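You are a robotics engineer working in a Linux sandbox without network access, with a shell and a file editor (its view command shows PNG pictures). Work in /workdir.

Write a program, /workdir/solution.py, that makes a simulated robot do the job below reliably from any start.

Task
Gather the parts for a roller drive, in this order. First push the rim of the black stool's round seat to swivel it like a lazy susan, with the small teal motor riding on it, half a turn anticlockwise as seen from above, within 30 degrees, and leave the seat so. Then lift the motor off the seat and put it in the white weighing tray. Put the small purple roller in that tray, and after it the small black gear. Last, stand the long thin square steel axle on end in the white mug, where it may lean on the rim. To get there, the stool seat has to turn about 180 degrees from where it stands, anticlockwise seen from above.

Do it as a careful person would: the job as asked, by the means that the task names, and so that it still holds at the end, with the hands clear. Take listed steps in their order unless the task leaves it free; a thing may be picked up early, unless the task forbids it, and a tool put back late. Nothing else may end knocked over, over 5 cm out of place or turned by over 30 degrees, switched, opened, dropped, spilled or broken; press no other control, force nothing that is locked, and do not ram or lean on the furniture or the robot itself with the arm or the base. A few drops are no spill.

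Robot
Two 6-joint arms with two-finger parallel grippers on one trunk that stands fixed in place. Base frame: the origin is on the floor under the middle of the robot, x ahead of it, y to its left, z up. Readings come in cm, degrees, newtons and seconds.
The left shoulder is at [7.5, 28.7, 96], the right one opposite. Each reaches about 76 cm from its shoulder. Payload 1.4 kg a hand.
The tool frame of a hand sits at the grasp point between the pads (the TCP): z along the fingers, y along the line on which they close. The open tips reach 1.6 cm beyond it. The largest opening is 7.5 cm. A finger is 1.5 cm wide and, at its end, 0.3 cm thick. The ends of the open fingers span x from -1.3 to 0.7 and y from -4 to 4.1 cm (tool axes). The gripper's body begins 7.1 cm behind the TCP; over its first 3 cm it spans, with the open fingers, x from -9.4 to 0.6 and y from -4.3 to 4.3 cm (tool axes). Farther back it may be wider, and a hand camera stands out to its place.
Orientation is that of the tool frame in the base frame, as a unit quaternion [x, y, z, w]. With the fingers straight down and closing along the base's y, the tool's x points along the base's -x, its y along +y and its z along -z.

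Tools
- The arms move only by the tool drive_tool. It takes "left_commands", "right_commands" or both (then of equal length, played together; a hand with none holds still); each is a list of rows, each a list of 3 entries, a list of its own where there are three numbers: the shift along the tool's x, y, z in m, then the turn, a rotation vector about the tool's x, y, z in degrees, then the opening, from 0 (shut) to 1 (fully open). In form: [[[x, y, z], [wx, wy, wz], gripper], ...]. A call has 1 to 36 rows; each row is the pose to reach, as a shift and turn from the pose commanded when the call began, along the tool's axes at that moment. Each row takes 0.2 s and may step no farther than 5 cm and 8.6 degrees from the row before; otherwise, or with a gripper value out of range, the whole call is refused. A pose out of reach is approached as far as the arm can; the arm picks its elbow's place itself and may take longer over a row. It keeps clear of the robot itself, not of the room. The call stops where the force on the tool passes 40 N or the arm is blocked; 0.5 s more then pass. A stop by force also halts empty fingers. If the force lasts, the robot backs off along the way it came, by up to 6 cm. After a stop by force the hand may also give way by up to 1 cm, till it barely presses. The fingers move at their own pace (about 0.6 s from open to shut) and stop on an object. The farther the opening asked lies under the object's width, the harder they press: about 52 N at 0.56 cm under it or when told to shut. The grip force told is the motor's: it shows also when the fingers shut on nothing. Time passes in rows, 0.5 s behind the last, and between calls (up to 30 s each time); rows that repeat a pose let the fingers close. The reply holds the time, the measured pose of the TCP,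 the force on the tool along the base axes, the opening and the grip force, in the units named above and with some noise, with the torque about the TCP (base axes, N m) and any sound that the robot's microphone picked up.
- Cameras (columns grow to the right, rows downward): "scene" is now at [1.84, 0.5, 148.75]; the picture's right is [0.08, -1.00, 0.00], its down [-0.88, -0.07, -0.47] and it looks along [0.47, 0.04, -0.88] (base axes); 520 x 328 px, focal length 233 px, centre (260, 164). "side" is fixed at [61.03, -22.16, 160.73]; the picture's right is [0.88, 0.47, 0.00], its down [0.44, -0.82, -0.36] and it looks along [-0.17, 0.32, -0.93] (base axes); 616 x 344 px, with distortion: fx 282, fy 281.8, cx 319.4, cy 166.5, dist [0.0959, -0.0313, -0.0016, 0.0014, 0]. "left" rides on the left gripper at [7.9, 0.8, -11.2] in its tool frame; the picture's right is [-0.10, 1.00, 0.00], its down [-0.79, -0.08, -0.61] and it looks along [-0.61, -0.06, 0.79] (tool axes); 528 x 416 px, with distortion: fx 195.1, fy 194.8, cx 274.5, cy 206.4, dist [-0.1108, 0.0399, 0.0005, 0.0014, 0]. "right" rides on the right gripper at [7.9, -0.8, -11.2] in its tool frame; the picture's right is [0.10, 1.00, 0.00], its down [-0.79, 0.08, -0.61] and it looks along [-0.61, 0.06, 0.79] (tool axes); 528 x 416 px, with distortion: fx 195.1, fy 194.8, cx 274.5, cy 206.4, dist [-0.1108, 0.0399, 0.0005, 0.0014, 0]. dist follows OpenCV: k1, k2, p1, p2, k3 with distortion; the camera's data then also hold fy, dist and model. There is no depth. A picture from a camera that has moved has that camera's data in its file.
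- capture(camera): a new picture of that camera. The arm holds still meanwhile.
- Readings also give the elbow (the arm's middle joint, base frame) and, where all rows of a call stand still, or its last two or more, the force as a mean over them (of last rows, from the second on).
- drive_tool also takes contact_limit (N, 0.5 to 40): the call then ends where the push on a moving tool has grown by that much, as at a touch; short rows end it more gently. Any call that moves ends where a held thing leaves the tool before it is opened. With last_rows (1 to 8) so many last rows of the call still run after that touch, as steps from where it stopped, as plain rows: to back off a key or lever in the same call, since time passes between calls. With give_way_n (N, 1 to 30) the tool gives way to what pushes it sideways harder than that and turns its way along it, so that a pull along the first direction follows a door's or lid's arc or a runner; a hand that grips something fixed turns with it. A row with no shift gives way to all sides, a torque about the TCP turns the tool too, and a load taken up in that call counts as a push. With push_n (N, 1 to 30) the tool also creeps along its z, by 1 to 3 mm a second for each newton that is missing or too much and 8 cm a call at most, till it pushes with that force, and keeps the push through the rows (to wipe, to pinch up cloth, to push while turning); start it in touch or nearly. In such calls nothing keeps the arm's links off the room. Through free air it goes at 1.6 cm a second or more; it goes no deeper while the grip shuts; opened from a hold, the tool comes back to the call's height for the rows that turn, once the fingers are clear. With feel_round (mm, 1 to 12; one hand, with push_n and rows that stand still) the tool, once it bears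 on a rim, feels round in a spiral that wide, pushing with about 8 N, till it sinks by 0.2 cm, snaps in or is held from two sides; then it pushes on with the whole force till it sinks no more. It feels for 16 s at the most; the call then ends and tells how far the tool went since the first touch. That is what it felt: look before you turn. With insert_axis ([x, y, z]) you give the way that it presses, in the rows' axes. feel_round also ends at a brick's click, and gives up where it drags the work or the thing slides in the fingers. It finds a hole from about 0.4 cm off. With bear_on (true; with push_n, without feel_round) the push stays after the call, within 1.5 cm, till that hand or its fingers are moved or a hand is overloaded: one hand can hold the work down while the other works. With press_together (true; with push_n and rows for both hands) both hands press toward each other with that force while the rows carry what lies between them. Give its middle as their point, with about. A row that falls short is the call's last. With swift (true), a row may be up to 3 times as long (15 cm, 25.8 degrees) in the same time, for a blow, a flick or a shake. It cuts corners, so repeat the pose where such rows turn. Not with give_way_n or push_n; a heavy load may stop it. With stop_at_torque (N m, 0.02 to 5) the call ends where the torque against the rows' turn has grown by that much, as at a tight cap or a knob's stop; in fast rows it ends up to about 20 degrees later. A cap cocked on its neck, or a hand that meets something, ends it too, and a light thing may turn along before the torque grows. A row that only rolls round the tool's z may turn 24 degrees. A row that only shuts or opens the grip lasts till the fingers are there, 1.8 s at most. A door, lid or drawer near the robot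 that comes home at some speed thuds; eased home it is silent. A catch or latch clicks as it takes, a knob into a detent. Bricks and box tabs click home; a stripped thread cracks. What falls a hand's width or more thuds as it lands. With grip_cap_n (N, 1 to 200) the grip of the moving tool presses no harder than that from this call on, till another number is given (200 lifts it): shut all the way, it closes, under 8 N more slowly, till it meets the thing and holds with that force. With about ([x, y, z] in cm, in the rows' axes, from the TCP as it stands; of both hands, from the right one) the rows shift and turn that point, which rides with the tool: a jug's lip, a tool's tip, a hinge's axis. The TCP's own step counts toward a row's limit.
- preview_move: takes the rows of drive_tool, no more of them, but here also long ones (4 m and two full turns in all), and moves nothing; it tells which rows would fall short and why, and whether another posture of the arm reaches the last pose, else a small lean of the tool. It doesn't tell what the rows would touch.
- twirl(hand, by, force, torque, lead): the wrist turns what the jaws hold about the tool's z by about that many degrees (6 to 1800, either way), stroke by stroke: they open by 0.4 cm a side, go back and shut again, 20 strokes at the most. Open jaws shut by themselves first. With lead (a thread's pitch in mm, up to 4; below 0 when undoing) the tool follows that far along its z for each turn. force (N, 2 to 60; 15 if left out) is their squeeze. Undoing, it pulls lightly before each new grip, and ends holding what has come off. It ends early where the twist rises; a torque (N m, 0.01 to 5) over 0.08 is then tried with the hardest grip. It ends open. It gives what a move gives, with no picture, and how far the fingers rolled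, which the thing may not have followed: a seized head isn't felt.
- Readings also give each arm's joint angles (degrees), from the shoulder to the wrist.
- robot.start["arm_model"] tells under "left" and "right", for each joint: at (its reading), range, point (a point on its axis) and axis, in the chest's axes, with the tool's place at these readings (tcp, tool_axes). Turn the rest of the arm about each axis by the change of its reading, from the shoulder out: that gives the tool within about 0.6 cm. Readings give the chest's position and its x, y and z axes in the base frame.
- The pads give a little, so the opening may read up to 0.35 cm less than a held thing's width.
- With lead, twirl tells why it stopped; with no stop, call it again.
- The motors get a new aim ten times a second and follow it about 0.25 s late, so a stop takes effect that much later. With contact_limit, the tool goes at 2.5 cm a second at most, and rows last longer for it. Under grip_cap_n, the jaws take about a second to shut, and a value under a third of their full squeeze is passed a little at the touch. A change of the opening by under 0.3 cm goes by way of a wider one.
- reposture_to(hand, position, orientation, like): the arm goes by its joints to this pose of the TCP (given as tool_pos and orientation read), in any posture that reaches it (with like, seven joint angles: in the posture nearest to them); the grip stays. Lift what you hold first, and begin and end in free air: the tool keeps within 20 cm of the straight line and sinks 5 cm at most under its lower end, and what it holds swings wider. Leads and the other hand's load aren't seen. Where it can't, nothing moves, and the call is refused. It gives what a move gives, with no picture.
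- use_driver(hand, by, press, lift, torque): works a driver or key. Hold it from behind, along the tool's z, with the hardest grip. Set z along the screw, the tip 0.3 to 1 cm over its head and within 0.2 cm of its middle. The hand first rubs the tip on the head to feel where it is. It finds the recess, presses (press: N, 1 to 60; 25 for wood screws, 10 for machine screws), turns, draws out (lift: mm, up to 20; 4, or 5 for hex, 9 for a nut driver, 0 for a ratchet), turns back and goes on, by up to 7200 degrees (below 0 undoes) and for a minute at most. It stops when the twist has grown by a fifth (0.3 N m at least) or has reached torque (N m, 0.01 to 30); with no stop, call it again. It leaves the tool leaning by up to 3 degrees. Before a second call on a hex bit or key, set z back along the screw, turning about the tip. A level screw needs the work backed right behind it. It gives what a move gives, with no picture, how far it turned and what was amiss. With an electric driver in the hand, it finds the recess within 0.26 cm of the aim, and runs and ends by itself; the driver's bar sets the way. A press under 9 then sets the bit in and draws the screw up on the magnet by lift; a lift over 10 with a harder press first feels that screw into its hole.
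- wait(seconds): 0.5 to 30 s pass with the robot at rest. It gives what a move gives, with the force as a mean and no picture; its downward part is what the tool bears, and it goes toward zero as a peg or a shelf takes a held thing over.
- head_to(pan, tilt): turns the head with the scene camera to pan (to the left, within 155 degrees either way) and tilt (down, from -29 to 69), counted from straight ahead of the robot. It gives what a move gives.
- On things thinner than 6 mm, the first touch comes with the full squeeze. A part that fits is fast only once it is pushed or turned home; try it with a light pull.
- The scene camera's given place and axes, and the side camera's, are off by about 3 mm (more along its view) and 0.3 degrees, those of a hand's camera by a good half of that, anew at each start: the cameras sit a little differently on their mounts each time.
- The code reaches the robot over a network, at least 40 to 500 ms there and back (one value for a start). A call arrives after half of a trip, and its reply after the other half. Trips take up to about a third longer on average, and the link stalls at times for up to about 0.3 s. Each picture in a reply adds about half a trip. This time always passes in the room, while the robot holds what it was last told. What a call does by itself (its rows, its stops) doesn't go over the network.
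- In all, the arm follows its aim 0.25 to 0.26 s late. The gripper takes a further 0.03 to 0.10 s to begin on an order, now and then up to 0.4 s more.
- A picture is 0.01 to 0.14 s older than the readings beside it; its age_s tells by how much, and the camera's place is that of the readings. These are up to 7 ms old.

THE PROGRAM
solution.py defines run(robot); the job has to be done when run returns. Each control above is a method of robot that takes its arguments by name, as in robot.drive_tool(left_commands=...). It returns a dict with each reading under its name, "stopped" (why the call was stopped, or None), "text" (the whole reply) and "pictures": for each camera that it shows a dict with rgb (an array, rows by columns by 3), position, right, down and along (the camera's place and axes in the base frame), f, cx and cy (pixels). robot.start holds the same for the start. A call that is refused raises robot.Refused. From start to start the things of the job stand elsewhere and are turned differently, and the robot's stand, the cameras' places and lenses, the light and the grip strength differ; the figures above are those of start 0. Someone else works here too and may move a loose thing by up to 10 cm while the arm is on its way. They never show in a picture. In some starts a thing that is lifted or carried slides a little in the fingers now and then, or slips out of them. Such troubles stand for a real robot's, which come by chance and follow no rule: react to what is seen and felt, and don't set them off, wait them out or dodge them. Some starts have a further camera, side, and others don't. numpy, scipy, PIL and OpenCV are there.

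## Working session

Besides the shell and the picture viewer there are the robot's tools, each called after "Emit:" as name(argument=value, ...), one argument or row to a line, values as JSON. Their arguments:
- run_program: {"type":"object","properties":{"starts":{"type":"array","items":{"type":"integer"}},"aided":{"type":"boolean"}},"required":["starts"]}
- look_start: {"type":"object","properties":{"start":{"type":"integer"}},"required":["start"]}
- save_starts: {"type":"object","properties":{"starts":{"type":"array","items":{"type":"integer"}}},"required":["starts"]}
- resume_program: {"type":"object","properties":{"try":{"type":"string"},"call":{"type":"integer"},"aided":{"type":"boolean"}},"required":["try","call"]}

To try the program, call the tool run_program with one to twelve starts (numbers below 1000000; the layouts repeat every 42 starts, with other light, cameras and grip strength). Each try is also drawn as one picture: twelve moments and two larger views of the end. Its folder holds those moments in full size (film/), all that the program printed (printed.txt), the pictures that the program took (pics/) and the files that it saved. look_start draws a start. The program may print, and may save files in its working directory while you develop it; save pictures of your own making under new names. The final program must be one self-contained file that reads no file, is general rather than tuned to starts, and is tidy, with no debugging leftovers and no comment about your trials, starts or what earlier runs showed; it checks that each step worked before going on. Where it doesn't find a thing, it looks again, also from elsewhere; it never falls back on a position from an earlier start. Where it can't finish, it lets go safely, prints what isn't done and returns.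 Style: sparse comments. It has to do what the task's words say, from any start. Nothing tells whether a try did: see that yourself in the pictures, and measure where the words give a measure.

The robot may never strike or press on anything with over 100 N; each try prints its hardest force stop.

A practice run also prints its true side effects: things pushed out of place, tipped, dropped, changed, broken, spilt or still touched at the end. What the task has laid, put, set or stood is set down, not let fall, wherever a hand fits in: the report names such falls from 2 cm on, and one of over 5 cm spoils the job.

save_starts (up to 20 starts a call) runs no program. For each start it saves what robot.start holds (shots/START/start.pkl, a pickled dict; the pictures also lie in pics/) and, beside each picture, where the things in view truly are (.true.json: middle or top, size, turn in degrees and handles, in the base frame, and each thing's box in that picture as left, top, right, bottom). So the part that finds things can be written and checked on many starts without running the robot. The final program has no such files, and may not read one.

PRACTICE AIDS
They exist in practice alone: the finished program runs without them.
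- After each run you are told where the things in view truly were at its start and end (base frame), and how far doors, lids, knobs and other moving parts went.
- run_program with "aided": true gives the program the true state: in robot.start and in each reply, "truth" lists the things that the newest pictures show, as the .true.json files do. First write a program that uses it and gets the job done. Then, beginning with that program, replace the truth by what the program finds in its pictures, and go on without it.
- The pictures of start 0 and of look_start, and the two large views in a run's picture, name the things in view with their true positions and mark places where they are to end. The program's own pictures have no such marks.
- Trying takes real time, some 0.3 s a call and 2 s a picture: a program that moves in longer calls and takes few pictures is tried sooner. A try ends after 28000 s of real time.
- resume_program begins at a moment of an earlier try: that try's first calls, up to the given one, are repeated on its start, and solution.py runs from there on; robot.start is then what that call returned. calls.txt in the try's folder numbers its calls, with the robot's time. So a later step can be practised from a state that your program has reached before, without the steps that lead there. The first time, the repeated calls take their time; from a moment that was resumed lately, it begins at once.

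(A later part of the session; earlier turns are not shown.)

Emit:
run_program(
  starts=[1000,1001,1002,1003,1004,1005,1006,1007,1008,1009,1010,1011],
)

```text
start 1000: the program ran to its end; ended at 636 s after 224 calls; force stops 0; side effects: none; picture: runs/022_start1000/film.png
truly, at the start (base frame, cm): stool seat middle [38.9, -31.8, 46.3], turned to -0.0 degrees (shut 0.0, open 360.0); spare motor middle [37.4, -33.7, 51.1], turned -50.0 degrees; weighing tray middle [71.3, -45.7, 76.2], turned 77.0 degrees; roller middle [48.0, -39.7, 75.0], turned -159.0 degrees; small spur gear middle [52.5, -35.1, 74.6], turned 163.0 degrees; square axle middle [40.4, -61.6, 74.3], turned -45.0 degrees; mug middle [60.4, -28.3, 78.7], turned 145.0 degrees; lift stick middle [46.9, -62.8, 79.7], turned to -0.0 degrees (shut -24.0, open 24.0)
truly, at the end (base frame, cm): stool seat middle [38.9, -31.8, 46.3], turned to 176.0 degrees (shut 0.0, open 360.0); spare motor middle [71.7, -48.3, 75.9], turned 75.0 degrees; weighing tray middle [71.3, -45.4, 76.2], turned 76.0 degrees; roller middle [74.7, -42.6, 75.3], turned -169.0 degrees; small spur gear middle [71.0, -42.0, 74.9], turned 122.0 degrees; square axle middle [63.2, -26.8, 83.0], turned -118.0 degrees; mug middle [60.4, -28.3, 78.7], turned 145.0 degrees; lift stick middle [49.0, -60.6, 79.7], turned to -0.2 degrees (shut -24.0, open 24.0); power strip switch middle [35.5, -72.9, 77.7], turned to -9.0 degrees (shut -9.0, open 9.0)
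truly, parts that move: stool seat turns from 0 (shut) to 360 (open) degrees: -0 at the start, -2.9 to 176 on the way, 176 at the end; lift stick turns from -24 (shut) to 24 (open) degrees: -0 at the start, -0.2 to -0 on the way, -0.2 at the end; power strip switch turns from -9 (shut) to 9 (open) degrees: -9 at the start, -9 to -9 on the way, -9 at the end; drive stick turns from -24 (shut) to 24 (open) degrees: 0 at the start, -0.1 to 0 on the way, -0.1 at the end; surface cleaner trigger turns from 0 (shut) to 20 (open) degrees: -0 at the start, -0 to -0 on the way, -0 at the end; conveyor button slides from 0 (shut) to 2 (open) mm: -0 at the start, -0 to -0 on the way, -0 at the end; omni wheel turns from 0 (shut) to 360 (open) degrees: 0 at the start, 0 to 0 on the way, 0 at the end
Done.

start 1001: the program ran to its end; ended at 565 s after 228 calls; force stops 0; side effects: none; picture: runs/022_start1001/film.png
truly, at the start (base frame, cm): stool seat middle [45.0, 5.0, 46.3], turned to -0.0 degrees (shut 0.0, open 360.0); spare motor middle [45.0, 4.5, 51.1], turned 22.0 degrees; weighing tray middle [79.9, 14.6, 76.2], turned -79.0 degrees; roller middle [54.8, -11.3, 75.0], turned -161.0 degrees; small spur gear middle [55.9, 10.8, 74.6], turned 77.0 degrees; square axle middle [67.1, -15.0, 74.3], turned 0.0 degrees; mug middle [61.9, 21.0, 78.7], turned 146.0 degrees; lid middle [57.0, 40.0, 95.0], turned -90.0 degrees
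truly, at the end (base frame, cm): stool seat middle [45.0, 5.0, 46.3], turned to 177.1 degrees (shut 0.0, open 360.0); spare motor middle [80.2, 13.6, 75.9], turned -67.0 degrees; weighing tray middle [79.5, 14.6, 76.2], turned -78.0 degrees; roller middle [78.4, 11.3, 78.6], turned -126.0 degrees; small spur gear middle [81.1, 18.7, 74.9], turned 11.0 degrees; square axle middle [61.1, 21.6, 83.1], turned 148.0 degrees; mug middle [61.9, 21.0, 78.7], turned 146.0 degrees; lid middle [57.0, 40.0, 95.0], turned -90.0 degrees; hood flap middle [59.8, -60.2, 113.0], turned to 0.0 degrees (shut 0.0, open -75.0); water bottle middle [57.0, 40.0, 84.6], turned -90.0 degrees
truly, parts that move: stool seat turns from 0 (shut) to 360 (open) degrees: -0 at the start, -0 to 177.1 on the way, 177.1 at the end; hood flap turns from 0 (shut) to -75 (open) degrees: 0 at the start, 0 to 0 on the way, 0 at the end; rear clamp turns from -40 (shut) to 0 (open) degrees: 0 at the start, 0 to 0 on the way, 0 at the end; tank valve turns from 0 (shut) to 10 (open) degrees: 0 at the start, 0 to 0 on the way, 0 at the end; omni wheel turns from 0 (shut) to 360 (open) degrees: 0 at the start, 0 to 0 on the way, 0 at the end; omni wheel turns from 0 (shut) to 360 (open) degrees: 0 at the start, 0 to 0 on the way, 0 at the end; lift stick turns from -24 (shut) to 24 (open) degrees: -0 at the start, -0 to -0 on the way, -0 at the end; claw button slides from 0 (shut) to 2 (open) mm: -0 at the start, -0 to -0 on the way, -0 at the end
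Done.

start 1002: the program ran to its end; ended at 468 s after 167 calls; force stops 0; side effects: none; picture: runs/022_start1002/film.png
truly, at the start (base frame, cm): stool seat middle [50.0, 0.0, 46.3], turned to 0.0 degrees (shut 0.0, open 360.0); spare motor middle [47.0, 2.4, 51.1], turned -58.0 degrees; weighing tray middle [77.6, 7.5, 76.2], turned -80.0 degrees; roller middle [61.7, 1.7, 75.0], turned -144.0 degrees; small spur gear middle [62.4, 12.4, 74.6], turned 105.0 degrees; square axle middle [72.1, -20.0, 74.3], turned 0.0 degrees; mug middle [71.8, 20.0, 78.7], turned 0.0 degrees; lid middle [62.0, 35.0, 95.0], turned -90.0 degrees
truly, at the end (base frame, cm): stool seat middle [50.0, 0.0, 46.3], turned to 180.9 degrees (shut 0.0, open 360.0); spare motor middle [78.3, 7.7, 75.9], turned 96.0 degrees; weighing tray middle [77.4, 7.7, 76.2], turned -81.0 degrees; roller middle [62.9, 2.7, 75.0], turned -142.0 degrees; small spur gear middle [62.4, 12.4, 74.6], turned 105.0 degrees; square axle middle [72.1, -20.0, 74.3], turned 0.0 degrees; mug middle [71.8, 20.0, 78.7], turned 0.0 degrees; lid middle [62.0, 35.0, 95.0], turned -90.0 degrees
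truly, parts that move: stool seat turns from 0 (shut) to 360 (open) degrees: 0 at the start, -0.1 to 180.9 on the way, 180.9 at the end; surface cleaner trigger turns from 0 (shut) to 20 (open) degrees: -0 at the start, -0 to -0 on the way, -0 at the end; lift stick turns from -24 (shut) to 24 (open) degrees: -0 at the start, -0 to -0 on the way, -0 at the end; claw button slides from 0 (shut) to 2 (open) mm: -0 at the start, -0 to -0 on the way, -0 at the end; controller power button slides from 0 (shut) to 2 (open) mm: -0 at the start, -0 to -0 on the way, -0 at the end; conveyor button slides from 0 (shut) to 2 (open) mm: -0 at the start, -0 to -0 on the way, -0 at the end; drive stick turns from -24 (shut) to 24 (open) degrees: 0 at the start, 0 to 0 on the way, 0 at the end; power strip switch turns from -9 (shut) to 9 (open) degrees: -9 at the start, -9 to -9 on the way, -9 at the end
Setback: stopped in row 24 (left hand): the arm was blocked; the commanded pose is now the measured one
Setback: the roller caught on the tray's rim
Setback: the roller caught on the tray's rim
Setback: the roller caught on the tray's rim
Setback: the roller caught on the tray's rim
Setback: the roller caught on the tray's rim
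Setback: the roller caught on the tray's rim
Setback: the roller caught on the tray's rim
Setback: the roller caught on the tray's rim
Not done: put the roller in the tray; put the gear in the tray; stand the axle in the mug

start 1003: the program ran to its end; ended at 612 s after 242 calls; force stops 0; side effects: none; picture: runs/022_start1003/film.png
truly, at the start (base frame, cm): stool seat middle [50.0, 5.0, 46.3], turned to -0.0 degrees (shut 0.0, open 360.0); spare motor middle [54.3, 14.8, 51.1], turned -152.0 degrees; weighing tray middle [77.7, 16.4, 76.2], turned 91.0 degrees; roller middle [56.9, 2.4, 75.0], turned 158.0 degrees; small spur gear middle [62.7, 8.4, 74.6], turned 117.0 degrees; square axle middle [72.1, -15.0, 74.3], turned 0.0 degrees; mug middle [60.9, 22.0, 78.7], turned -167.0 degrees; lid middle [62.0, 40.0, 95.0], turned -90.0 degrees
truly, at the end (base frame, cm): stool seat middle [50.0, 5.0, 46.3], turned to 178.6 degrees (shut 0.0, open 360.0); spare motor middle [77.5, 13.6, 75.9], turned 93.0 degrees; weighing tray middle [77.0, 16.7, 76.2], turned 93.0 degrees; roller middle [77.9, 16.8, 75.6], turned -156.0 degrees; small spur gear middle [79.3, 20.1, 74.9], turned 108.0 degrees; square axle middle [60.4, 24.1, 83.1], turned 146.0 degrees; mug middle [60.9, 22.0, 78.7], turned -167.0 degrees; lid middle [62.0, 40.0, 95.0], turned -90.0 degrees; hood flap middle [64.8, -60.2, 113.0], turned to 0.0 degrees (shut 0.0, open -75.0)
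truly, parts that move: stool seat turns from 0 (shut) to 360 (open) degrees: -0 at the start, -0 to 178.6 on the way, 178.6 at the end; hood flap turns from 0 (shut) to -75 (open) degrees: 0 at the start, 0 to 0 on the way, 0 at the end; omni wheel turns from 0 (shut) to 360 (open) degrees: 0 at the start, 0 to 0 on the way, 0 at the end; rear clamp turns from -40 (shut) to 0 (open) degrees: 0 at the start, 0 to 0 on the way, 0 at the end; omni wheel turns from 0 (shut) to 360 (open) degrees: 0 at the start, 0 to 0 on the way, 0 at the end; tank valve turns from 0 (shut) to 10 (open) degrees: 0 at the start, 0 to 0 on the way, 0 at the end; omni wheel turns from 0 (shut) to 360 (open) degrees: 0 at the start, 0 to 0 on the way, 0 at the end; omni wheel turns from 0 (shut) to 360 (open) degrees: 0 at the start, 0 to 0 on the way, 0 at the end
Done.

start 1004: the program ran to its end; ended at 594 s after 241 calls; force stops 0; side effects: none; picture: runs/022_start1004/film.png
truly, at the start (base frame, cm): stool seat middle [50.0, -5.0, 46.3], turned to -0.0 degrees (shut 0.0, open 360.0); spare motor middle [56.9, -2.9, 51.1], turned -168.0 degrees; weighing tray middle [68.9, 1.9, 76.2], turned 52.0 degrees; roller middle [55.9, 1.4, 75.0], turned -73.0 degrees; small spur gear middle [58.4, 13.8, 74.6], turned -59.0 degrees; square axle middle [72.1, -25.0, 74.3], turned 0.0 degrees; mug middle [71.8, 15.0, 78.7], turned 0.0 degrees; lid middle [62.0, 30.0, 95.0], turned -90.0 degrees; water bottle middle [62.0, 30.0, 84.6], turned -90.0 degrees
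truly, at the end (base frame, cm): stool seat middle [50.0, -5.0, 46.3], turned to 179.9 degrees (shut 0.0, open 360.0); spare motor middle [67.6, 0.5, 75.9], turned 46.0 degrees; weighing tray middle [68.8, 2.2, 76.2], turned 52.0 degrees; roller middle [72.1, 3.4, 75.3], turned -45.0 degrees; small spur gear middle [69.6, 5.6, 74.9], turned -67.0 degrees; square axle middle [68.8, 12.4, 83.0], turned -120.0 degrees; mug middle [71.8, 15.0, 78.7], turned 0.0 degrees; lid middle [62.0, 30.0, 95.0], turned -90.0 degrees
truly, parts that move: stool seat turns from 0 (shut) to 360 (open) degrees: -0 at the start, -0 to 179.9 on the way, 179.9 at the end; hood flap turns from 0 (shut) to -75 (open) degrees: 0 at the start, 0 to 0 on the way, 0 at the end; omni wheel turns from 0 (shut) to 360 (open) degrees: 0 at the start, 0 to 0 on the way, 0 at the end; surface cleaner trigger turns from 0 (shut) to 20 (open) degrees: -0 at the start, -0 to -0 on the way, -0 at the end; lift stick turns from -24 (shut) to 24 (open) degrees: -0 at the start, -0 to -0 on the way, 0 at the end; claw button slides from 0 (shut) to 2 (open) mm: -0 at the start, -0 to -0 on the way, -0 at the end; controller power button slides from 0 (shut) to 2 (open) mm: -0 at the start, -0 to -0 on the way, -0 at the end; conveyor button slides from 0 (shut) to 2 (open) mm: -0 at the start, -0 to -0 on the way, -0 at the end
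Done.

start 1005: the program ran to its end; ended at 578 s after 230 calls; force stops 0; side effects: none; picture: runs/022_start1005/film.png
truly, at the start (base frame, cm): stool seat middle [46.0, -24.7, 46.3], turned to 0.0 degrees (shut 0.0, open 360.0); spare motor middle [54.6, -26.4, 51.1], turned 152.0 degrees; weighing tray middle [77.6, -34.8, 76.2], turned 122.0 degrees; roller middle [56.8, -37.0, 75.0], turned -176.0 degrees; small spur gear middle [53.3, -27.2, 74.6], turned 168.0 degrees; square axle middle [47.4, -54.5, 74.3], turned -45.0 degrees; mug middle [68.2, -19.7, 78.7], turned 44.0 degrees; lift stick middle [54.0, -55.8, 79.7], turned to -0.0 degrees (shut -24.0, open 24.0)
truly, at the end (base frame, cm): stool seat middle [46.0, -24.7, 46.3], turned to 183.8 degrees (shut 0.0, open 360.0); spare motor middle [78.7, -36.3, 75.9], turned -65.0 degrees; weighing tray middle [77.4, -34.4, 76.2], turned 122.0 degrees; roller middle [75.9, -33.3, 75.3], turned -115.0 degrees; small spur gear middle [78.0, -30.8, 74.9], turned -138.0 degrees; square axle middle [65.0, -23.0, 83.1], turned 39.0 degrees; mug middle [68.2, -19.7, 78.7], turned 44.0 degrees; hood flap middle [10.4, -81.3, 113.0], turned to 0.0 degrees (shut 0.0, open -75.0); power strip switch middle [42.6, -65.8, 77.7], turned to -9.0 degrees (shut -9.0, open 9.0); lift stick middle [54.0, -55.8, 79.7], turned to -0.0 degrees (shut -24.0, open 24.0); rear clamp middle [9.9, -86.5, 89.0], turned to 0.0 degrees (shut -40.0, open 0.0); claw button middle [57.2, -55.8, 78.4], slid to -0.0 (shut 0.0, open 0.2)
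truly, parts that move: stool seat turns from 0 (shut) to 360 (open) degrees: 0 at the start, -0.5 to 183.8 on the way, 183.8 at the end; lift stick turns from -24 (shut) to 24 (open) degrees: -0 at the start, -0 to -0 on the way, -0 at the end; hood flap turns from 0 (shut) to -75 (open) degrees: 0 at the start, 0 to 0 on the way, 0 at the end; power strip switch turns from -9 (shut) to 9 (open) degrees: -9 at the start, -9 to -9 on the way, -9 at the end; rear clamp turns from -40 (shut) to 0 (open) degrees: 0 at the start, 0 to 0 on the way, 0 at the end; claw button slides from 0 (shut) to 2 (open) mm: -0 at the start, -0 to -0 on the way, -0 at the end; controller power button slides from 0 (shut) to 2 (open) mm: -0 at the start, -0 to -0 on the way, -0 at the end; conveyor button slides from 0 (shut) to 2 (open) mm: -0 at the start, -0 to -0 on the way, -0 at the end
Done.

start 1006: the program ran to its end; ended at 606 s after 243 calls; force stops 0; side effects: none; picture: runs/022_start1006/film.png
truly, at the start (base frame, cm): stool seat middle [45.0, 0.0, 46.3], turned to -0.0 degrees (shut 0.0, open 360.0); spare motor middle [51.3, 2.3, 51.1], turned -58.0 degrees; weighing tray middle [67.7, 1.9, 76.2], turned 7.0 degrees; roller middle [55.4, -10.2, 75.0], turned 169.0 degrees; small spur gear middle [51.0, 12.9, 74.6], turned 105.0 degrees; square axle middle [67.1, -20.0, 74.3], turned 0.0 degrees; mug middle [65.9, 16.4, 78.7], turned 1.0 degrees; lid middle [57.0, 35.0, 95.0], turned -90.0 degrees; water bottle middle [57.0, 35.0, 84.6], turned -90.0 degrees
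truly, at the end (base frame, cm): stool seat middle [45.0, 0.0, 46.3], turned to 178.4 degrees (shut 0.0, open 360.0); spare motor middle [70.0, 1.6, 75.9], turned 53.0 degrees; weighing tray middle [67.7, 1.9, 76.2], turned 7.0 degrees; roller middle [65.1, -0.7, 75.3], turned -164.0 degrees; small spur gear middle [64.9, 3.2, 74.9], turned 87.0 degrees; square axle middle [61.9, 18.2, 83.1], turned 147.0 degrees; mug middle [65.9, 16.4, 78.7], turned 1.0 degrees; lid middle [57.0, 35.0, 95.0], turned -90.0 degrees; hood flap middle [59.8, -65.2, 113.0], turned to 0.0 degrees (shut 0.0, open -75.0); water bottle middle [57.0, 35.0, 84.6], turned -90.0 degrees
truly, parts that move: stool seat turns from 0 (shut) to 360 (open) degrees: -0 at the start, -0.1 to 178.4 on the way, 178.4 at the end; hood flap turns from 0 (shut) to -75 (open) degrees: 0 at the start, 0 to 0 on the way, 0 at the end; surface cleaner trigger turns from 0 (shut) to 20 (open) degrees: -0 at the start, -0 to -0 on the way, -0 at the end; omni wheel turns from 0 (shut) to 360 (open) degrees: 0 at the start, 0 to 0 on the way, 0 at the end; rear clamp turns from -40 (shut) to 0 (open) degrees: 0 at the start, 0 to 0 on the way, 0 at the end; omni wheel turns from 0 (shut) to 360 (open) degrees: 0 at the start, 0 to 0 on the way, 0 at the end; air vent button slides from 0 (shut) to 2 (open) mm: -0 at the start, -0 to -0 on the way, -0 at the end; lift stick turns from -24 (shut) to 24 (open) degrees: -0 at the start, -0 to -0 on the way, -0 at the end
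Done.

start 1007: the program ran to its end; ended at 555 s after 256 calls; force stops 0; side effects: none; picture: runs/022_start1007/film.png
truly, at the start (base frame, cm): stool seat middle [45.0, 5.0, 46.3], turned to -0.0 degrees (shut 0.0, open 360.0); spare motor middle [49.9, -5.7, 51.1], turned 135.0 degrees; weighing tray middle [70.6, 9.5, 76.2], turned 83.0 degrees; roller middle [52.1, -2.2, 75.0], turned -33.0 degrees; small spur gear middle [52.2, 17.3, 74.6], turned 0.0 degrees; square axle middle [67.1, -15.0, 74.3], turned 0.0 degrees; mug middle [63.8, 22.4, 78.7], turned 11.0 degrees; lid middle [57.0, 40.0, 95.0], turned -90.0 degrees; water bottle middle [57.0, 40.0, 84.6], turned -90.0 degrees
truly, at the end (base frame, cm): stool seat middle [45.0, 5.0, 46.3], turned to 177.4 degrees (shut 0.0, open 360.0); spare motor middle [68.5, 8.2, 75.9], turned -98.0 degrees; weighing tray middle [69.0, 10.2, 76.2], turned 83.0 degrees; roller middle [72.2, 13.6, 75.3], turned 12.0 degrees; small spur gear middle [67.0, 14.2, 76.3], turned 141.0 degrees; square axle middle [59.4, 23.1, 83.1], turned 162.0 degrees; mug middle [63.8, 22.4, 78.7], turned 11.0 degrees; lid middle [57.0, 40.0, 95.0], turned -90.0 degrees; hood flap middle [59.8, -60.2, 113.0], turned to 0.0 degrees (shut 0.0, open -75.0); water bottle middle [57.0, 40.0, 84.6], turned -90.0 degrees
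truly, parts that move: stool seat turns from 0 (shut) to 360 (open) degrees: -0 at the start, -0 to 177.5 on the way, 177.4 at the end; hood flap turns from 0 (shut) to -75 (open) degrees: 0 at the start, 0 to 0 on the way, 0 at the end; rear clamp turns from -40 (shut) to 0 (open) degrees: 0 at the start, 0 to 0 on the way, 0 at the end; omni wheel turns from 0 (shut) to 360 (open) degrees: 0 at the start, 0 to 0 on the way, 0 at the end; tank valve turns from 0 (shut) to 10 (open) degrees: 0 at the start, 0 to 0 on the way, 0 at the end; omni wheel turns from 0 (shut) to 360 (open) degrees: 0 at the start, 0 to 0 on the way, 0 at the end; air vent button slides from 0 (shut) to 2 (open) mm: -0 at the start, -0 to -0 on the way, -0 at the end; power strip switch turns from -9 (shut) to 9 (open) degrees: -9 at the start, -9 to -9 on the way, -9 at the end
Setback: the roller did not show where it was expected
Setback: the gear caught on the tray's rim
Done.

start 1008: the program ran to its end; ended at 548 s after 238 calls; force stops 0; side effects: none; picture: runs/022_start1008/film.png
truly, at the start (base frame, cm): stool seat middle [45.0, 0.0, 46.3], turned to -0.0 degrees (shut 0.0, open 360.0); spare motor middle [43.1, -7.5, 51.1], turned -151.0 degrees; weighing tray middle [70.1, 7.1, 76.2], turned -9.0 degrees; roller middle [55.3, -7.9, 75.0], turned -6.0 degrees; small spur gear middle [51.9, 10.0, 74.6], turned 155.0 degrees; square axle middle [67.1, -20.0, 74.3], turned 0.0 degrees; mug middle [55.2, 22.6, 78.7], turned 123.0 degrees; lid middle [57.0, 35.0, 95.0], turned -90.0 degrees; water bottle middle [57.0, 35.0, 84.6], turned -90.0 degrees
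truly, at the end (base frame, cm): stool seat middle [45.0, 0.0, 46.3], turned to 176.0 degrees (shut 0.0, open 360.0); spare motor middle [69.6, 8.0, 75.9], turned 84.0 degrees; weighing tray middle [70.1, 6.6, 76.2], turned -8.0 degrees; roller middle [74.4, 3.8, 75.3], turned 19.0 degrees; small spur gear middle [68.0, 4.8, 76.3], turned -27.0 degrees; square axle middle [53.4, 20.7, 83.2], turned -175.0 degrees; mug middle [55.2, 22.6, 78.7], turned 123.0 degrees; lid middle [57.0, 35.0, 95.0], turned -90.0 degrees; hood flap middle [59.8, -65.2, 113.0], turned to 0.0 degrees (shut 0.0, open -75.0); water bottle middle [57.0, 35.0, 84.6], turned -90.0 degrees
truly, parts that move: stool seat turns from 0 (shut) to 360 (open) degrees: -0 at the start, -0.5 to 176.1 on the way, 176 at the end; hood flap turns from 0 (shut) to -75 (open) degrees: 0 at the start, 0 to 0 on the way, 0 at the end; surface cleaner trigger turns from 0 (shut) to 20 (open) degrees: -0 at the start, -0 to -0 on the way, -0 at the end; omni wheel turns from 0 (shut) to 360 (open) degrees: 0 at the start, 0 to 0 on the way, 0 at the end; rear clamp turns from -40 (shut) to 0 (open) degrees: 0 at the start, 0 to 0 on the way, 0 at the end; tank valve turns from 0 (shut) to 10 (open) degrees: 0 at the start, 0 to 0 on the way, 0 at the end; omni wheel turns from 0 (shut) to 360 (open) degrees: 0 at the start, 0 to 0 on the way, 0 at the end; air vent button slides from 0 (shut) to 2 (open) mm: -0 at the start, -0 to -0 on the way, -0 at the end
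Setback: the axle does not show between the hands
Done.

start 1009: the program ran to its end; ended at 572 s after 235 calls; force stops 0; side effects: none; picture: runs/022_start1009/film.png
truly, at the start (base frame, cm): stool seat middle [45.0, 5.0, 46.3], turned to -0.0 degrees (shut 0.0, open 360.0); spare motor middle [44.9, -6.2, 51.1], turned -102.0 degrees; weighing tray middle [77.6, 13.5, 76.2], turned -152.0 degrees; roller middle [51.9, 9.8, 75.0], turned -83.0 degrees; small spur gear middle [58.2, 14.3, 74.6], turned -24.0 degrees; square axle middle [67.1, -15.0, 74.3], turned 0.0 degrees; mug middle [61.1, 22.8, 78.7], turned 173.0 degrees; lid middle [57.0, 40.0, 95.0], turned -90.0 degrees
truly, at the end (base frame, cm): stool seat middle [45.0, 5.0, 46.3], turned to 182.1 degrees (shut 0.0, open 360.0); spare motor middle [79.3, 14.7, 75.9], turned 94.0 degrees; weighing tray middle [77.4, 13.7, 76.2], turned -154.0 degrees; roller middle [76.8, 10.4, 75.3], turned -42.0 degrees; small spur gear middle [74.7, 12.8, 76.2], turned -66.0 degrees; square axle middle [65.7, 22.5, 83.0], turned 3.0 degrees; mug middle [61.1, 22.8, 78.7], turned 173.0 degrees; lid middle [57.0, 40.0, 95.0], turned -90.0 degrees; hood flap middle [59.8, -60.2, 113.0], turned to 0.0 degrees (shut 0.0, open -75.0); water bottle middle [57.0, 40.0, 84.6], turned -90.0 degrees
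truly, parts that move: stool seat turns from 0 (shut) to 360 (open) degrees: -0 at the start, -0 to 182.1 on the way, 182.1 at the end; hood flap turns from 0 (shut) to -75 (open) degrees: 0 at the start, 0 to 0 on the way, 0 at the end; rear clamp turns from -40 (shut) to 0 (open) degrees: 0 at the start, 0 to 0 on the way, 0 at the end; omni wheel turns from 0 (shut) to 360 (open) degrees: 0 at the start, 0 to 0 on the way, 0 at the end; tank valve turns from 0 (shut) to 10 (open) degrees: 0 at the start, 0 to 0 on the way, 0 at the end; omni wheel turns from 0 (shut) to 360 (open) degrees: 0 at the start, 0 to 0 on the way, 0 at the end; power strip switch turns from -9 (shut) to 9 (open) degrees: -9 at the start, -9 to -9 on the way, -9 at the end; lift stick turns from -24 (shut) to 24 (open) degrees: -0 at the start, -0 to -0 on the way, 0 at the end
Done.

start 1010: the program ran to its end; ended at 619 s after 236 calls; force stops 0; side effects: none; picture: runs/022_start1010/film.png
truly, at the start (base frame, cm): stool seat middle [50.0, 5.0, 46.3], turned to 0.0 degrees (shut 0.0, open 360.0); spare motor middle [59.4, -2.6, 51.1], turned 179.0 degrees; weighing tray middle [71.4, 9.2, 76.2], turned -94.0 degrees; roller middle [61.0, -5.8, 75.0], turned -8.0 degrees; small spur gear middle [55.9, 22.4, 74.6], turned -81.0 degrees; square axle middle [72.1, -15.0, 74.3], turned 0.0 degrees; mug middle [77.3, 21.4, 78.7], turned 0.0 degrees
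truly, at the end (base frame, cm): stool seat middle [50.0, 5.0, 46.3], turned to 184.8 degrees (shut 0.0, open 360.0); spare motor middle [71.5, 6.3, 75.9], turned 84.0 degrees; weighing tray middle [70.9, 10.2, 76.2], turned -96.0 degrees; roller middle [74.3, 12.0, 75.3], turned 21.0 degrees; small spur gear middle [70.9, 12.7, 74.9], turned -83.0 degrees; square axle middle [73.4, 23.2, 83.0], turned 143.0 degrees; mug middle [77.3, 21.4, 78.7], turned 0.0 degrees; lid middle [62.0, 40.0, 95.0], turned -90.0 degrees
truly, parts that move: stool seat turns from 0 (shut) to 360 (open) degrees: 0 at the start, -0.2 to 184.8 on the way, 184.8 at the end; omni wheel turns from 0 (shut) to 360 (open) degrees: 0 at the start, 0 to 0 on the way, 0 at the end; hood flap turns from 0 (shut) to -75 (open) degrees: 0 at the start, 0 to 0 on the way, 0 at the end; tank valve turns from 0 (shut) to 10 (open) degrees: 0 at the start, 0 to 0 on the way, 0 at the end; rear clamp turns from -40 (shut) to 0 (open) degrees: 0 at the start, 0 to 0 on the way, 0 at the end; lift stick turns from -24 (shut) to 24 (open) degrees: -0 at the start, -0 to 0.1 on the way, 0.1 at the end; power strip switch turns from -9 (shut) to 9 (open) degrees: -9 at the start, -9 to -9 on the way, -9 at the end; drive stick turns from -24 (shut) to 24 (open) degrees: 0 at the start, 0 to 0 on the way, 0 at the end
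Done.

start 1011: the program ran to its end; ended at 710 s after 248 calls; force stops 0; side effects: none; picture: runs/022_start1011/film.png
truly, at the start (base frame, cm): stool seat middle [45.0, 0.0, 46.3], turned to 0.0 degrees (shut 0.0, open 360.0); spare motor middle [48.1, -2.3, 51.1], turned -140.0 degrees; weighing tray middle [75.4, 5.4, 76.2], turned 83.0 degrees; roller middle [53.7, -7.9, 75.0], turned -71.0 degrees; small spur gear middle [51.7, 0.4, 74.6], turned 129.0 degrees; square axle middle [67.1, -20.0, 74.3], turned 0.0 degrees; mug middle [61.8, 16.1, 78.7], turned 179.0 degrees; lid middle [57.0, 35.0, 95.0], turned -90.0 degrees
truly, at the end (base frame, cm): stool seat middle [45.0, 0.0, 46.3], turned to 182.9 degrees (shut 0.0, open 360.0); spare motor middle [75.1, 2.4, 75.9], turned 97.0 degrees; weighing tray middle [75.2, 5.7, 76.2], turned 81.0 degrees; roller middle [76.0, 10.0, 75.6], turned 105.0 degrees; small spur gear middle [75.3, 6.6, 74.9], turned 179.0 degrees; square axle middle [60.8, 16.2, 83.2], turned 169.0 degrees; mug middle [61.8, 16.1, 78.7], turned 179.0 degrees; lid middle [57.0, 35.0, 95.0], turned -90.0 degrees; hood flap middle [59.8, -65.2, 113.0], turned to 0.0 degrees (shut 0.0, open -75.0); water bottle middle [57.0, 35.0, 84.6], turned -90.0 degrees
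truly, parts that move: stool seat turns from 0 (shut) to 360 (open) degrees: 0 at the start, 0 to 182.9 on the way, 182.9 at the end; hood flap turns from 0 (shut) to -75 (open) degrees: 0 at the start, 0 to 0 on the way, 0 at the end; omni wheel turns from 0 (shut) to 360 (open) degrees: 0 at the start, 0 to 0 on the way, 0 at the end; rear clamp turns from -40 (shut) to 0 (open) degrees: 0 at the start, 0 to 0 on the way, 0 at the end; tank valve turns from 0 (shut) to 10 (open) degrees: 0 at the start, 0 to 0 on the way, 0 at the end; omni wheel turns from 0 (shut) to 360 (open) degrees: 0 at the start, 0 to 0 on the way, 0 at the end; air vent button slides from 0 (shut) to 2 (open) mm: -0 at the start, -0 to -0 on the way, -0 at the end; power strip switch turns from -9 (shut) to 9 (open) degrees: -9 at the start, -9 to -9 on the way, -9 at the end
Done.
```

View /workdir/runs/022_start1002/film.png

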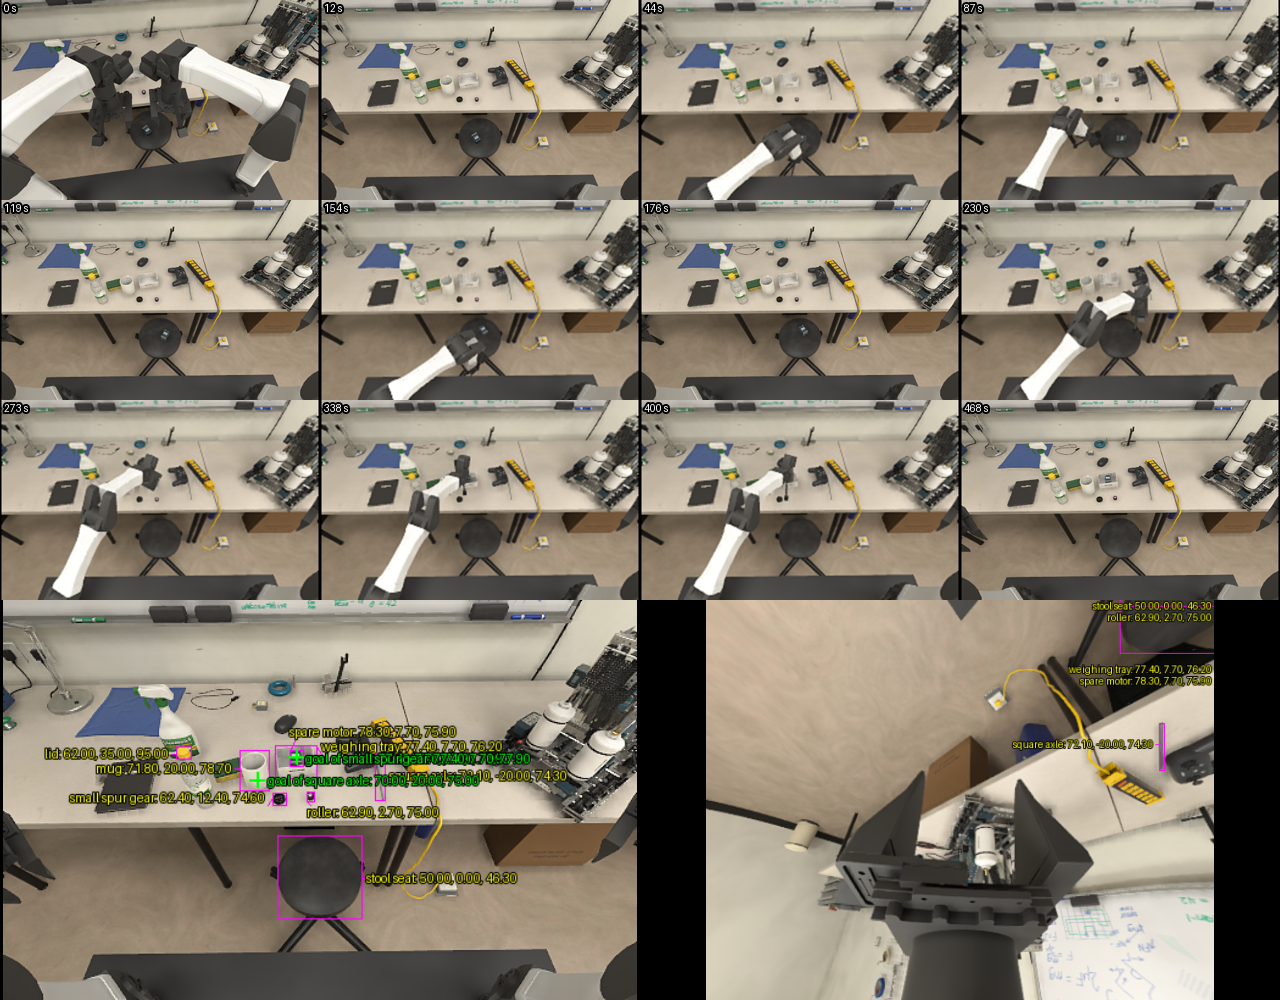

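```bash
cd /workdir && ls runs/022_start1002 runs/022_start1002/pics | head -80; sed -n 60,130p runs/022_start1002/calls.txt | cut -c1-160; cat src/d_arm.py
```

```text
runs/022_start1002:
calls.txt
film
film.png
pics
printed.txt
solution.py

runs/022_start1002/pics:
000_left.json
000_left.png
000_right.json
000_right.png
000_scene.json
000_scene.png
000_side.json
000_side.png
005_scene.json
005_scene.png
007_scene.json
007_scene.png
022_scene.json
022_scene.png
038_scene.json
038_scene.png
054_scene.json
054_scene.png
055_scene.json
055_scene.png
059_left.json
059_left.png
063_left.json
063_left.png
073_left.json
073_left.png
075_left.json
075_left.png
095_left.json
095_left.png
098_scene.json
098_scene.png
101_left.json
101_left.png
103_left.json
103_left.png
117_left.json
117_left.png
119_left.json
119_left.png
125_left.json
125_left.png
128_left.json
128_left.png
134_left.json
134_left.png
136_left.json
136_left.png
143_left.json
143_left.png
145_left.json
145_left.png
152_left.json
152_left.png
154_left.json
154_left.png
161_left.json
161_left.png
163_left.json
163_left.png
169_left.json
169_left.png
171_left.json
171_left.png
178_left.json
178_left.png
180_left.json
180_left.png
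60 244.4 s drive_tool
61 245.8 s drive_tool
62 248.1 s drive_tool
63 249.5 s drive_tool
64 250.8 s drive_tool
65 252.4 s drive_tool
66 254.2 s drive_tool
67 256.1 s drive_tool
68 257.5 s drive_tool
69 258.8 s drive_tool
70 260.2 s drive_tool
71 261.8 s drive_tool
72 264.9 s drive_tool
73 267.1 s drive_tool
74 272.9 s drive_tool
75 274.3 s drive_tool
76 274.5 s capture
77 281.5 s drive_tool
78 284.3 s drive_tool
79 284.6 s capture
80 292.4 s drive_tool
81 293.7 s drive_tool
82 293.9 s capture
83 295.9 s drive_tool
84 296.2 s capture
85 297.8 s drive_tool
86 299.5 s drive_tool
87 301.2 s drive_tool
88 302.8 s drive_tool
89 304.3 s drive_tool
90 305.9 s drive_tool
91 307.5 s drive_tool
92 309.2 s drive_tool
93 312.4 s drive_tool
94 314.1 s drive_tool
95 317.9 s drive_tool
96 318.2 s capture
97 321.2 s drive_tool
98 321.4 s capture
99 324.1 s drive_tool
100 326.0 s drive_tool
101 327.7 s drive_tool
102 330.5 s drive_tool
103 334.1 s drive_tool
104 334.3 s capture
105 337.7 s drive_tool
106 338.1 s capture
107 340.9 s drive_tool
108 342.7 s drive_tool
109 344.4 s drive_tool
110 347.2 s drive_tool
111 350.5 s drive_tool
112 350.7 s capture
113 353.9 s drive_tool
114 354.1 s capture
115 357.1 s drive_tool
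116 358.8 s drive_tool
117 360.6 s drive_tool
118 363.4 s drive_tool
119 366.6 s drive_tool
120 366.9 s capture
121 370.1 s drive_tool
122 370.3 s capture
123 373.2 s drive_tool
124 375.1 s drive_tool
125 376.9 s drive_tool
126 379.8 s drive_tool
127 383.1 s drive_tool
128 383.4 s capture
129 386.5 s drive_tool
130 386.8 s capture
class Setback(Exception):
    """A step did not work."""


class Unseen(Setback):
    """A thing was looked for from everywhere in vain."""


class Arm:
    """One arm: its commanded pose, the error of its readings (shift and skew) and what it holds."""

    def __init__(self, robot, hand, readings):
        self.robot, self.hand, self.readings = robot, hand, readings
        self.shift, self.skew, self.droop = np.zeros(3), np.eye(3), np.zeros(3)
        self.aim = self.read_pose()
        self.grip = self.width
        self.take(None, None, None)

    def take(self, name, middle, axes):
        self.held, self.held_at, self.held_axes, self.tries = name, middle, axes, 0

    def read_pose(self):
        return (np.array(self.readings[self.hand + "_tool_pos"], float),
                Rotation.from_quat(self.readings[self.hand + "_orientation"]).as_matrix())

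    @property
    def pos(self):
        return self.read_pose()[0] + self.shift

    @property
    def axes(self):
        return self.skew @ self.read_pose()[1]

    @property
    def width(self):
        return float(self.readings[self.hand + "_gripper_width"])

    @property
    def joints(self):
        yaw, shoulder, _, elbow, pitch, swing, roll = self.readings[self.hand + "_joint angles"]
        s = SIDE[self.hand]
        return np.clip([-s * yaw, shoulder, elbow, pitch, s * (swing - 90), -s * roll], JOINT_LOW - [0, 0, 7, 0, 0, 0], JOINT_HIGH)

    @property
    def borne(self):
        return self.readings[self.hand + "_contact_force"][2] > 12

    @property
    def lag(self):
        return self.read_pose()[0][2] - self.aim[0][2]

    @property
    def load(self):
        if self.held is None:
            return None
        body = BODY[self.held]
        centres = self.held_at + body[:, :3] @ self.held_axes.T
        sway = 0.12 * norm(centres) * (self.held == "axle")
        return np.c_[centres, body[:, 3] + sway]

    def trust_readings(self):
        self.shift, self.skew = np.zeros(3), np.eye(3)

    def solve(self, p, axes):
        q, slack = solve_joints(self.hand, p - self.shift, self.skew.T @ axes)
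        if self.shift.any():
            slack = np.minimum(slack, solve_joints(self.hand, p, axes)[1])
        return q, slack

    def nearest_joints(self, p, axes):
        return np.clip(self.solve(p, axes)[0], JOINT_LOW, JOINT_HIGH)

    def spheres(self, q=None):
        centres, radii = arm_spheres(self.hand, self.joints if q is None else q, max(self.width, self.grip), self.load)
        return centres + self.shift, radii

    def mask(self, view, spare):
        """Marks what the arm and a part in its hand hide in a view."""
        load = self.load if self.held in PARTS else None
        centres, radii = arm_spheres(self.hand, self.joints, self.width, load, (self.pos, self.axes))
        view.hide(centres, radii + spare)
        for part in [slice(FINGERS // 2), slice(FINGERS // 2, FINGERS)] + ([] if load is None else [slice(-len(load), None)]):
            view.hide(centres[part], radii[part] + spare, as_one=True)

    def holds(self, name):
        return -0.9 < self.width - GRIP_WIDTH[name] < 0.6 and self.width > 0.15

    def drive(self, points, axes):
        """Runs through the poses, one a row."""
        for first in range(0, len(points), 24):
            p, r = points[first:first + 24], axes[first:first + 24]
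            p0, r0 = self.aim
            opening = float(np.clip(self.grip / FULL_OPEN, 0, 1))
            rows = [[shift.tolist(), spin.tolist(), opening] for shift, spin in zip((p - p0) @ r0 / 100, rotvec(r0.T @ r))]
            reply = self.robot.drive_tool(**{self.hand + "_commands": rows})
            self.readings.update(reply)
            self.aim = p[-1], r[-1]
            behind = norm(self.read_pose()[0] - p[-1])
            cut_short = "out of reach" in reply["text"] or behind > 6
            if reply["stopped"]:
                self.aim = self.read_pose()
            elif cut_short:
                print("  CUT", round(behind, 1), [line for line in reply["text"].splitlines() if "out of reach" in line])  # DEBUG
                self.regain_aim()
            if self.held and not self.holds(self.held):
                lost, self.held = self.held, None
                raise Setback(f"the {lost} slipped out of the {self.hand} hand")
            if reply["stopped"] or (cut_short and behind > 3):
                raise Setback(reply["stopped"] or f"the {self.hand} arm fell short")

    def regain_aim(self):
        """Rows count from the commanded pose, which is unknown after a move was cut short; this sets it anew."""
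        self.aim = self.read_pose()
        p, axes = tool_pose(self.hand, self.nearest_joints(self.pos + 0.7 * UP, self.axes))
        like = list(self.readings[self.hand + "_joint angles"])
        like[3] = max(like[3], SURE_ELBOW)
        with contextlib.suppress(self.robot.Refused):
            reply = self.robot.reposture_to(hand=self.hand, position=p.tolist(), like=like,
                                            orientation=Rotation.from_matrix(axes).as_quat().tolist())
            self.readings.update(reply)
            self.aim = self.read_pose() if reply["stopped"] else (p, axes)

    def follow(self, path, pace=1.0):
        """Follows joint waypoints, easing in and out."""
        q = np.vstack([np.linspace(a, b, 40) for a, b in zip(path, path[1:])])
        p, r = tool_pose(self.hand, q)
        fade = np.linspace(1, 0, len(q))[:, None]
        effort = np.r_[0, np.cumsum(np.maximum(norm(np.diff(p, axis=0)) / 3.2, np.abs(np.diff(q, axis=0)).max(1) / 6))]
        fade = 1 - effort[:, None] / effort[-1] if effort[-1] > 0.01 else fade
        self.droop = np.zeros(3)
        self.run_through(p + fade * (self.aim[0] - p[0]), r @ turn(fade * rotvec(r[0].T @ self.aim[1])), 3.2 * pace, effort)

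    def run_through(self, p, r, step, effort=0.0):
        rows = np.maximum(norm(np.diff(p, axis=0)) / step, norm(rotvec(r[:-1].transpose(0, 2, 1) @ r[1:])) / 6)
        done = np.r_[0, np.cumsum(np.maximum(rows, np.diff(effort + np.zeros(len(p)))) + 1e-9)]
        count = int(done[-1]) + 3
        speed = np.minimum(np.minimum(np.arange(count), np.arange(count)[::-1]) + 1, 3)
        at = np.interp(np.cumsum(speed) / speed.sum() * done[-1], done, np.arange(len(p)))
        i = np.minimum(at.astype(int), len(p) - 2)
        part = (at - i)[:, None]
        self.drive(p[i] + part * (p[i + 1] - p[i]), r[i] @ turn(part * rotvec(r[i].transpose(0, 2, 1) @ r[i + 1])))

    def line(self, p, axes=None, step=1.5):
        """Goes straight to a pose, allowing for the droop found last."""
        p0, r0 = self.aim
        t = np.linspace(0, 1, 30)[:, None]
        if p[2] > self.pos[2] + 1.2:
            self.droop = 0.5 * UP
        p1, r1 = tool_pose(self.hand, self.nearest_joints(p + self.droop, self.skew @ r0 if axes is None else axes))
        self.run_through(p0 + t * (p1 - p0), r0 @ turn(t * rotvec(r0.T @ r1)), step)

    def settle(self, p, axes=None, within=0.2, step=1.5):
        """Goes straight to a pose and corrects till the readings agree with it."""
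        self.line(p, axes, step)
        for _ in range(4):
            miss = p - self.pos
            if norm(miss) < within or (miss[2] < 0 and (self.borne or self.lag > 1.9)):
                break
            self.droop = np.clip(self.droop + miss, -1.8, 1.8)
            self.line(p, axes, step)

    def lower(self, p, beyond=3.4, down=-UP):
        """Sinks to p and past it till something bears the hand. Gives the height above p reached."""
        for depth in np.arange(0.2, beyond + 0.1, 0.8):
            before = self.pos[2]
            self.line(p + depth * down, step=0.5)
            print(f"    lower {depth:.1f} at {self.pos - p} moved {before - self.pos[2]:.2f} droop {self.droop} F {self.readings[self.hand + '_contact_force']}")  # DEBUG
            if self.borne or (before - self.pos[2] < 0.3 and self.lag > 1.4):
                break
        return self.pos[2] - p[2]

    def set_grip(self, width):
        self.grip = width
        self.drive(np.array([self.aim[0]] * 3), np.array([self.aim[1]] * 3))

    def release(self, width):
        self.held = None
        self.set_grip(width)
```

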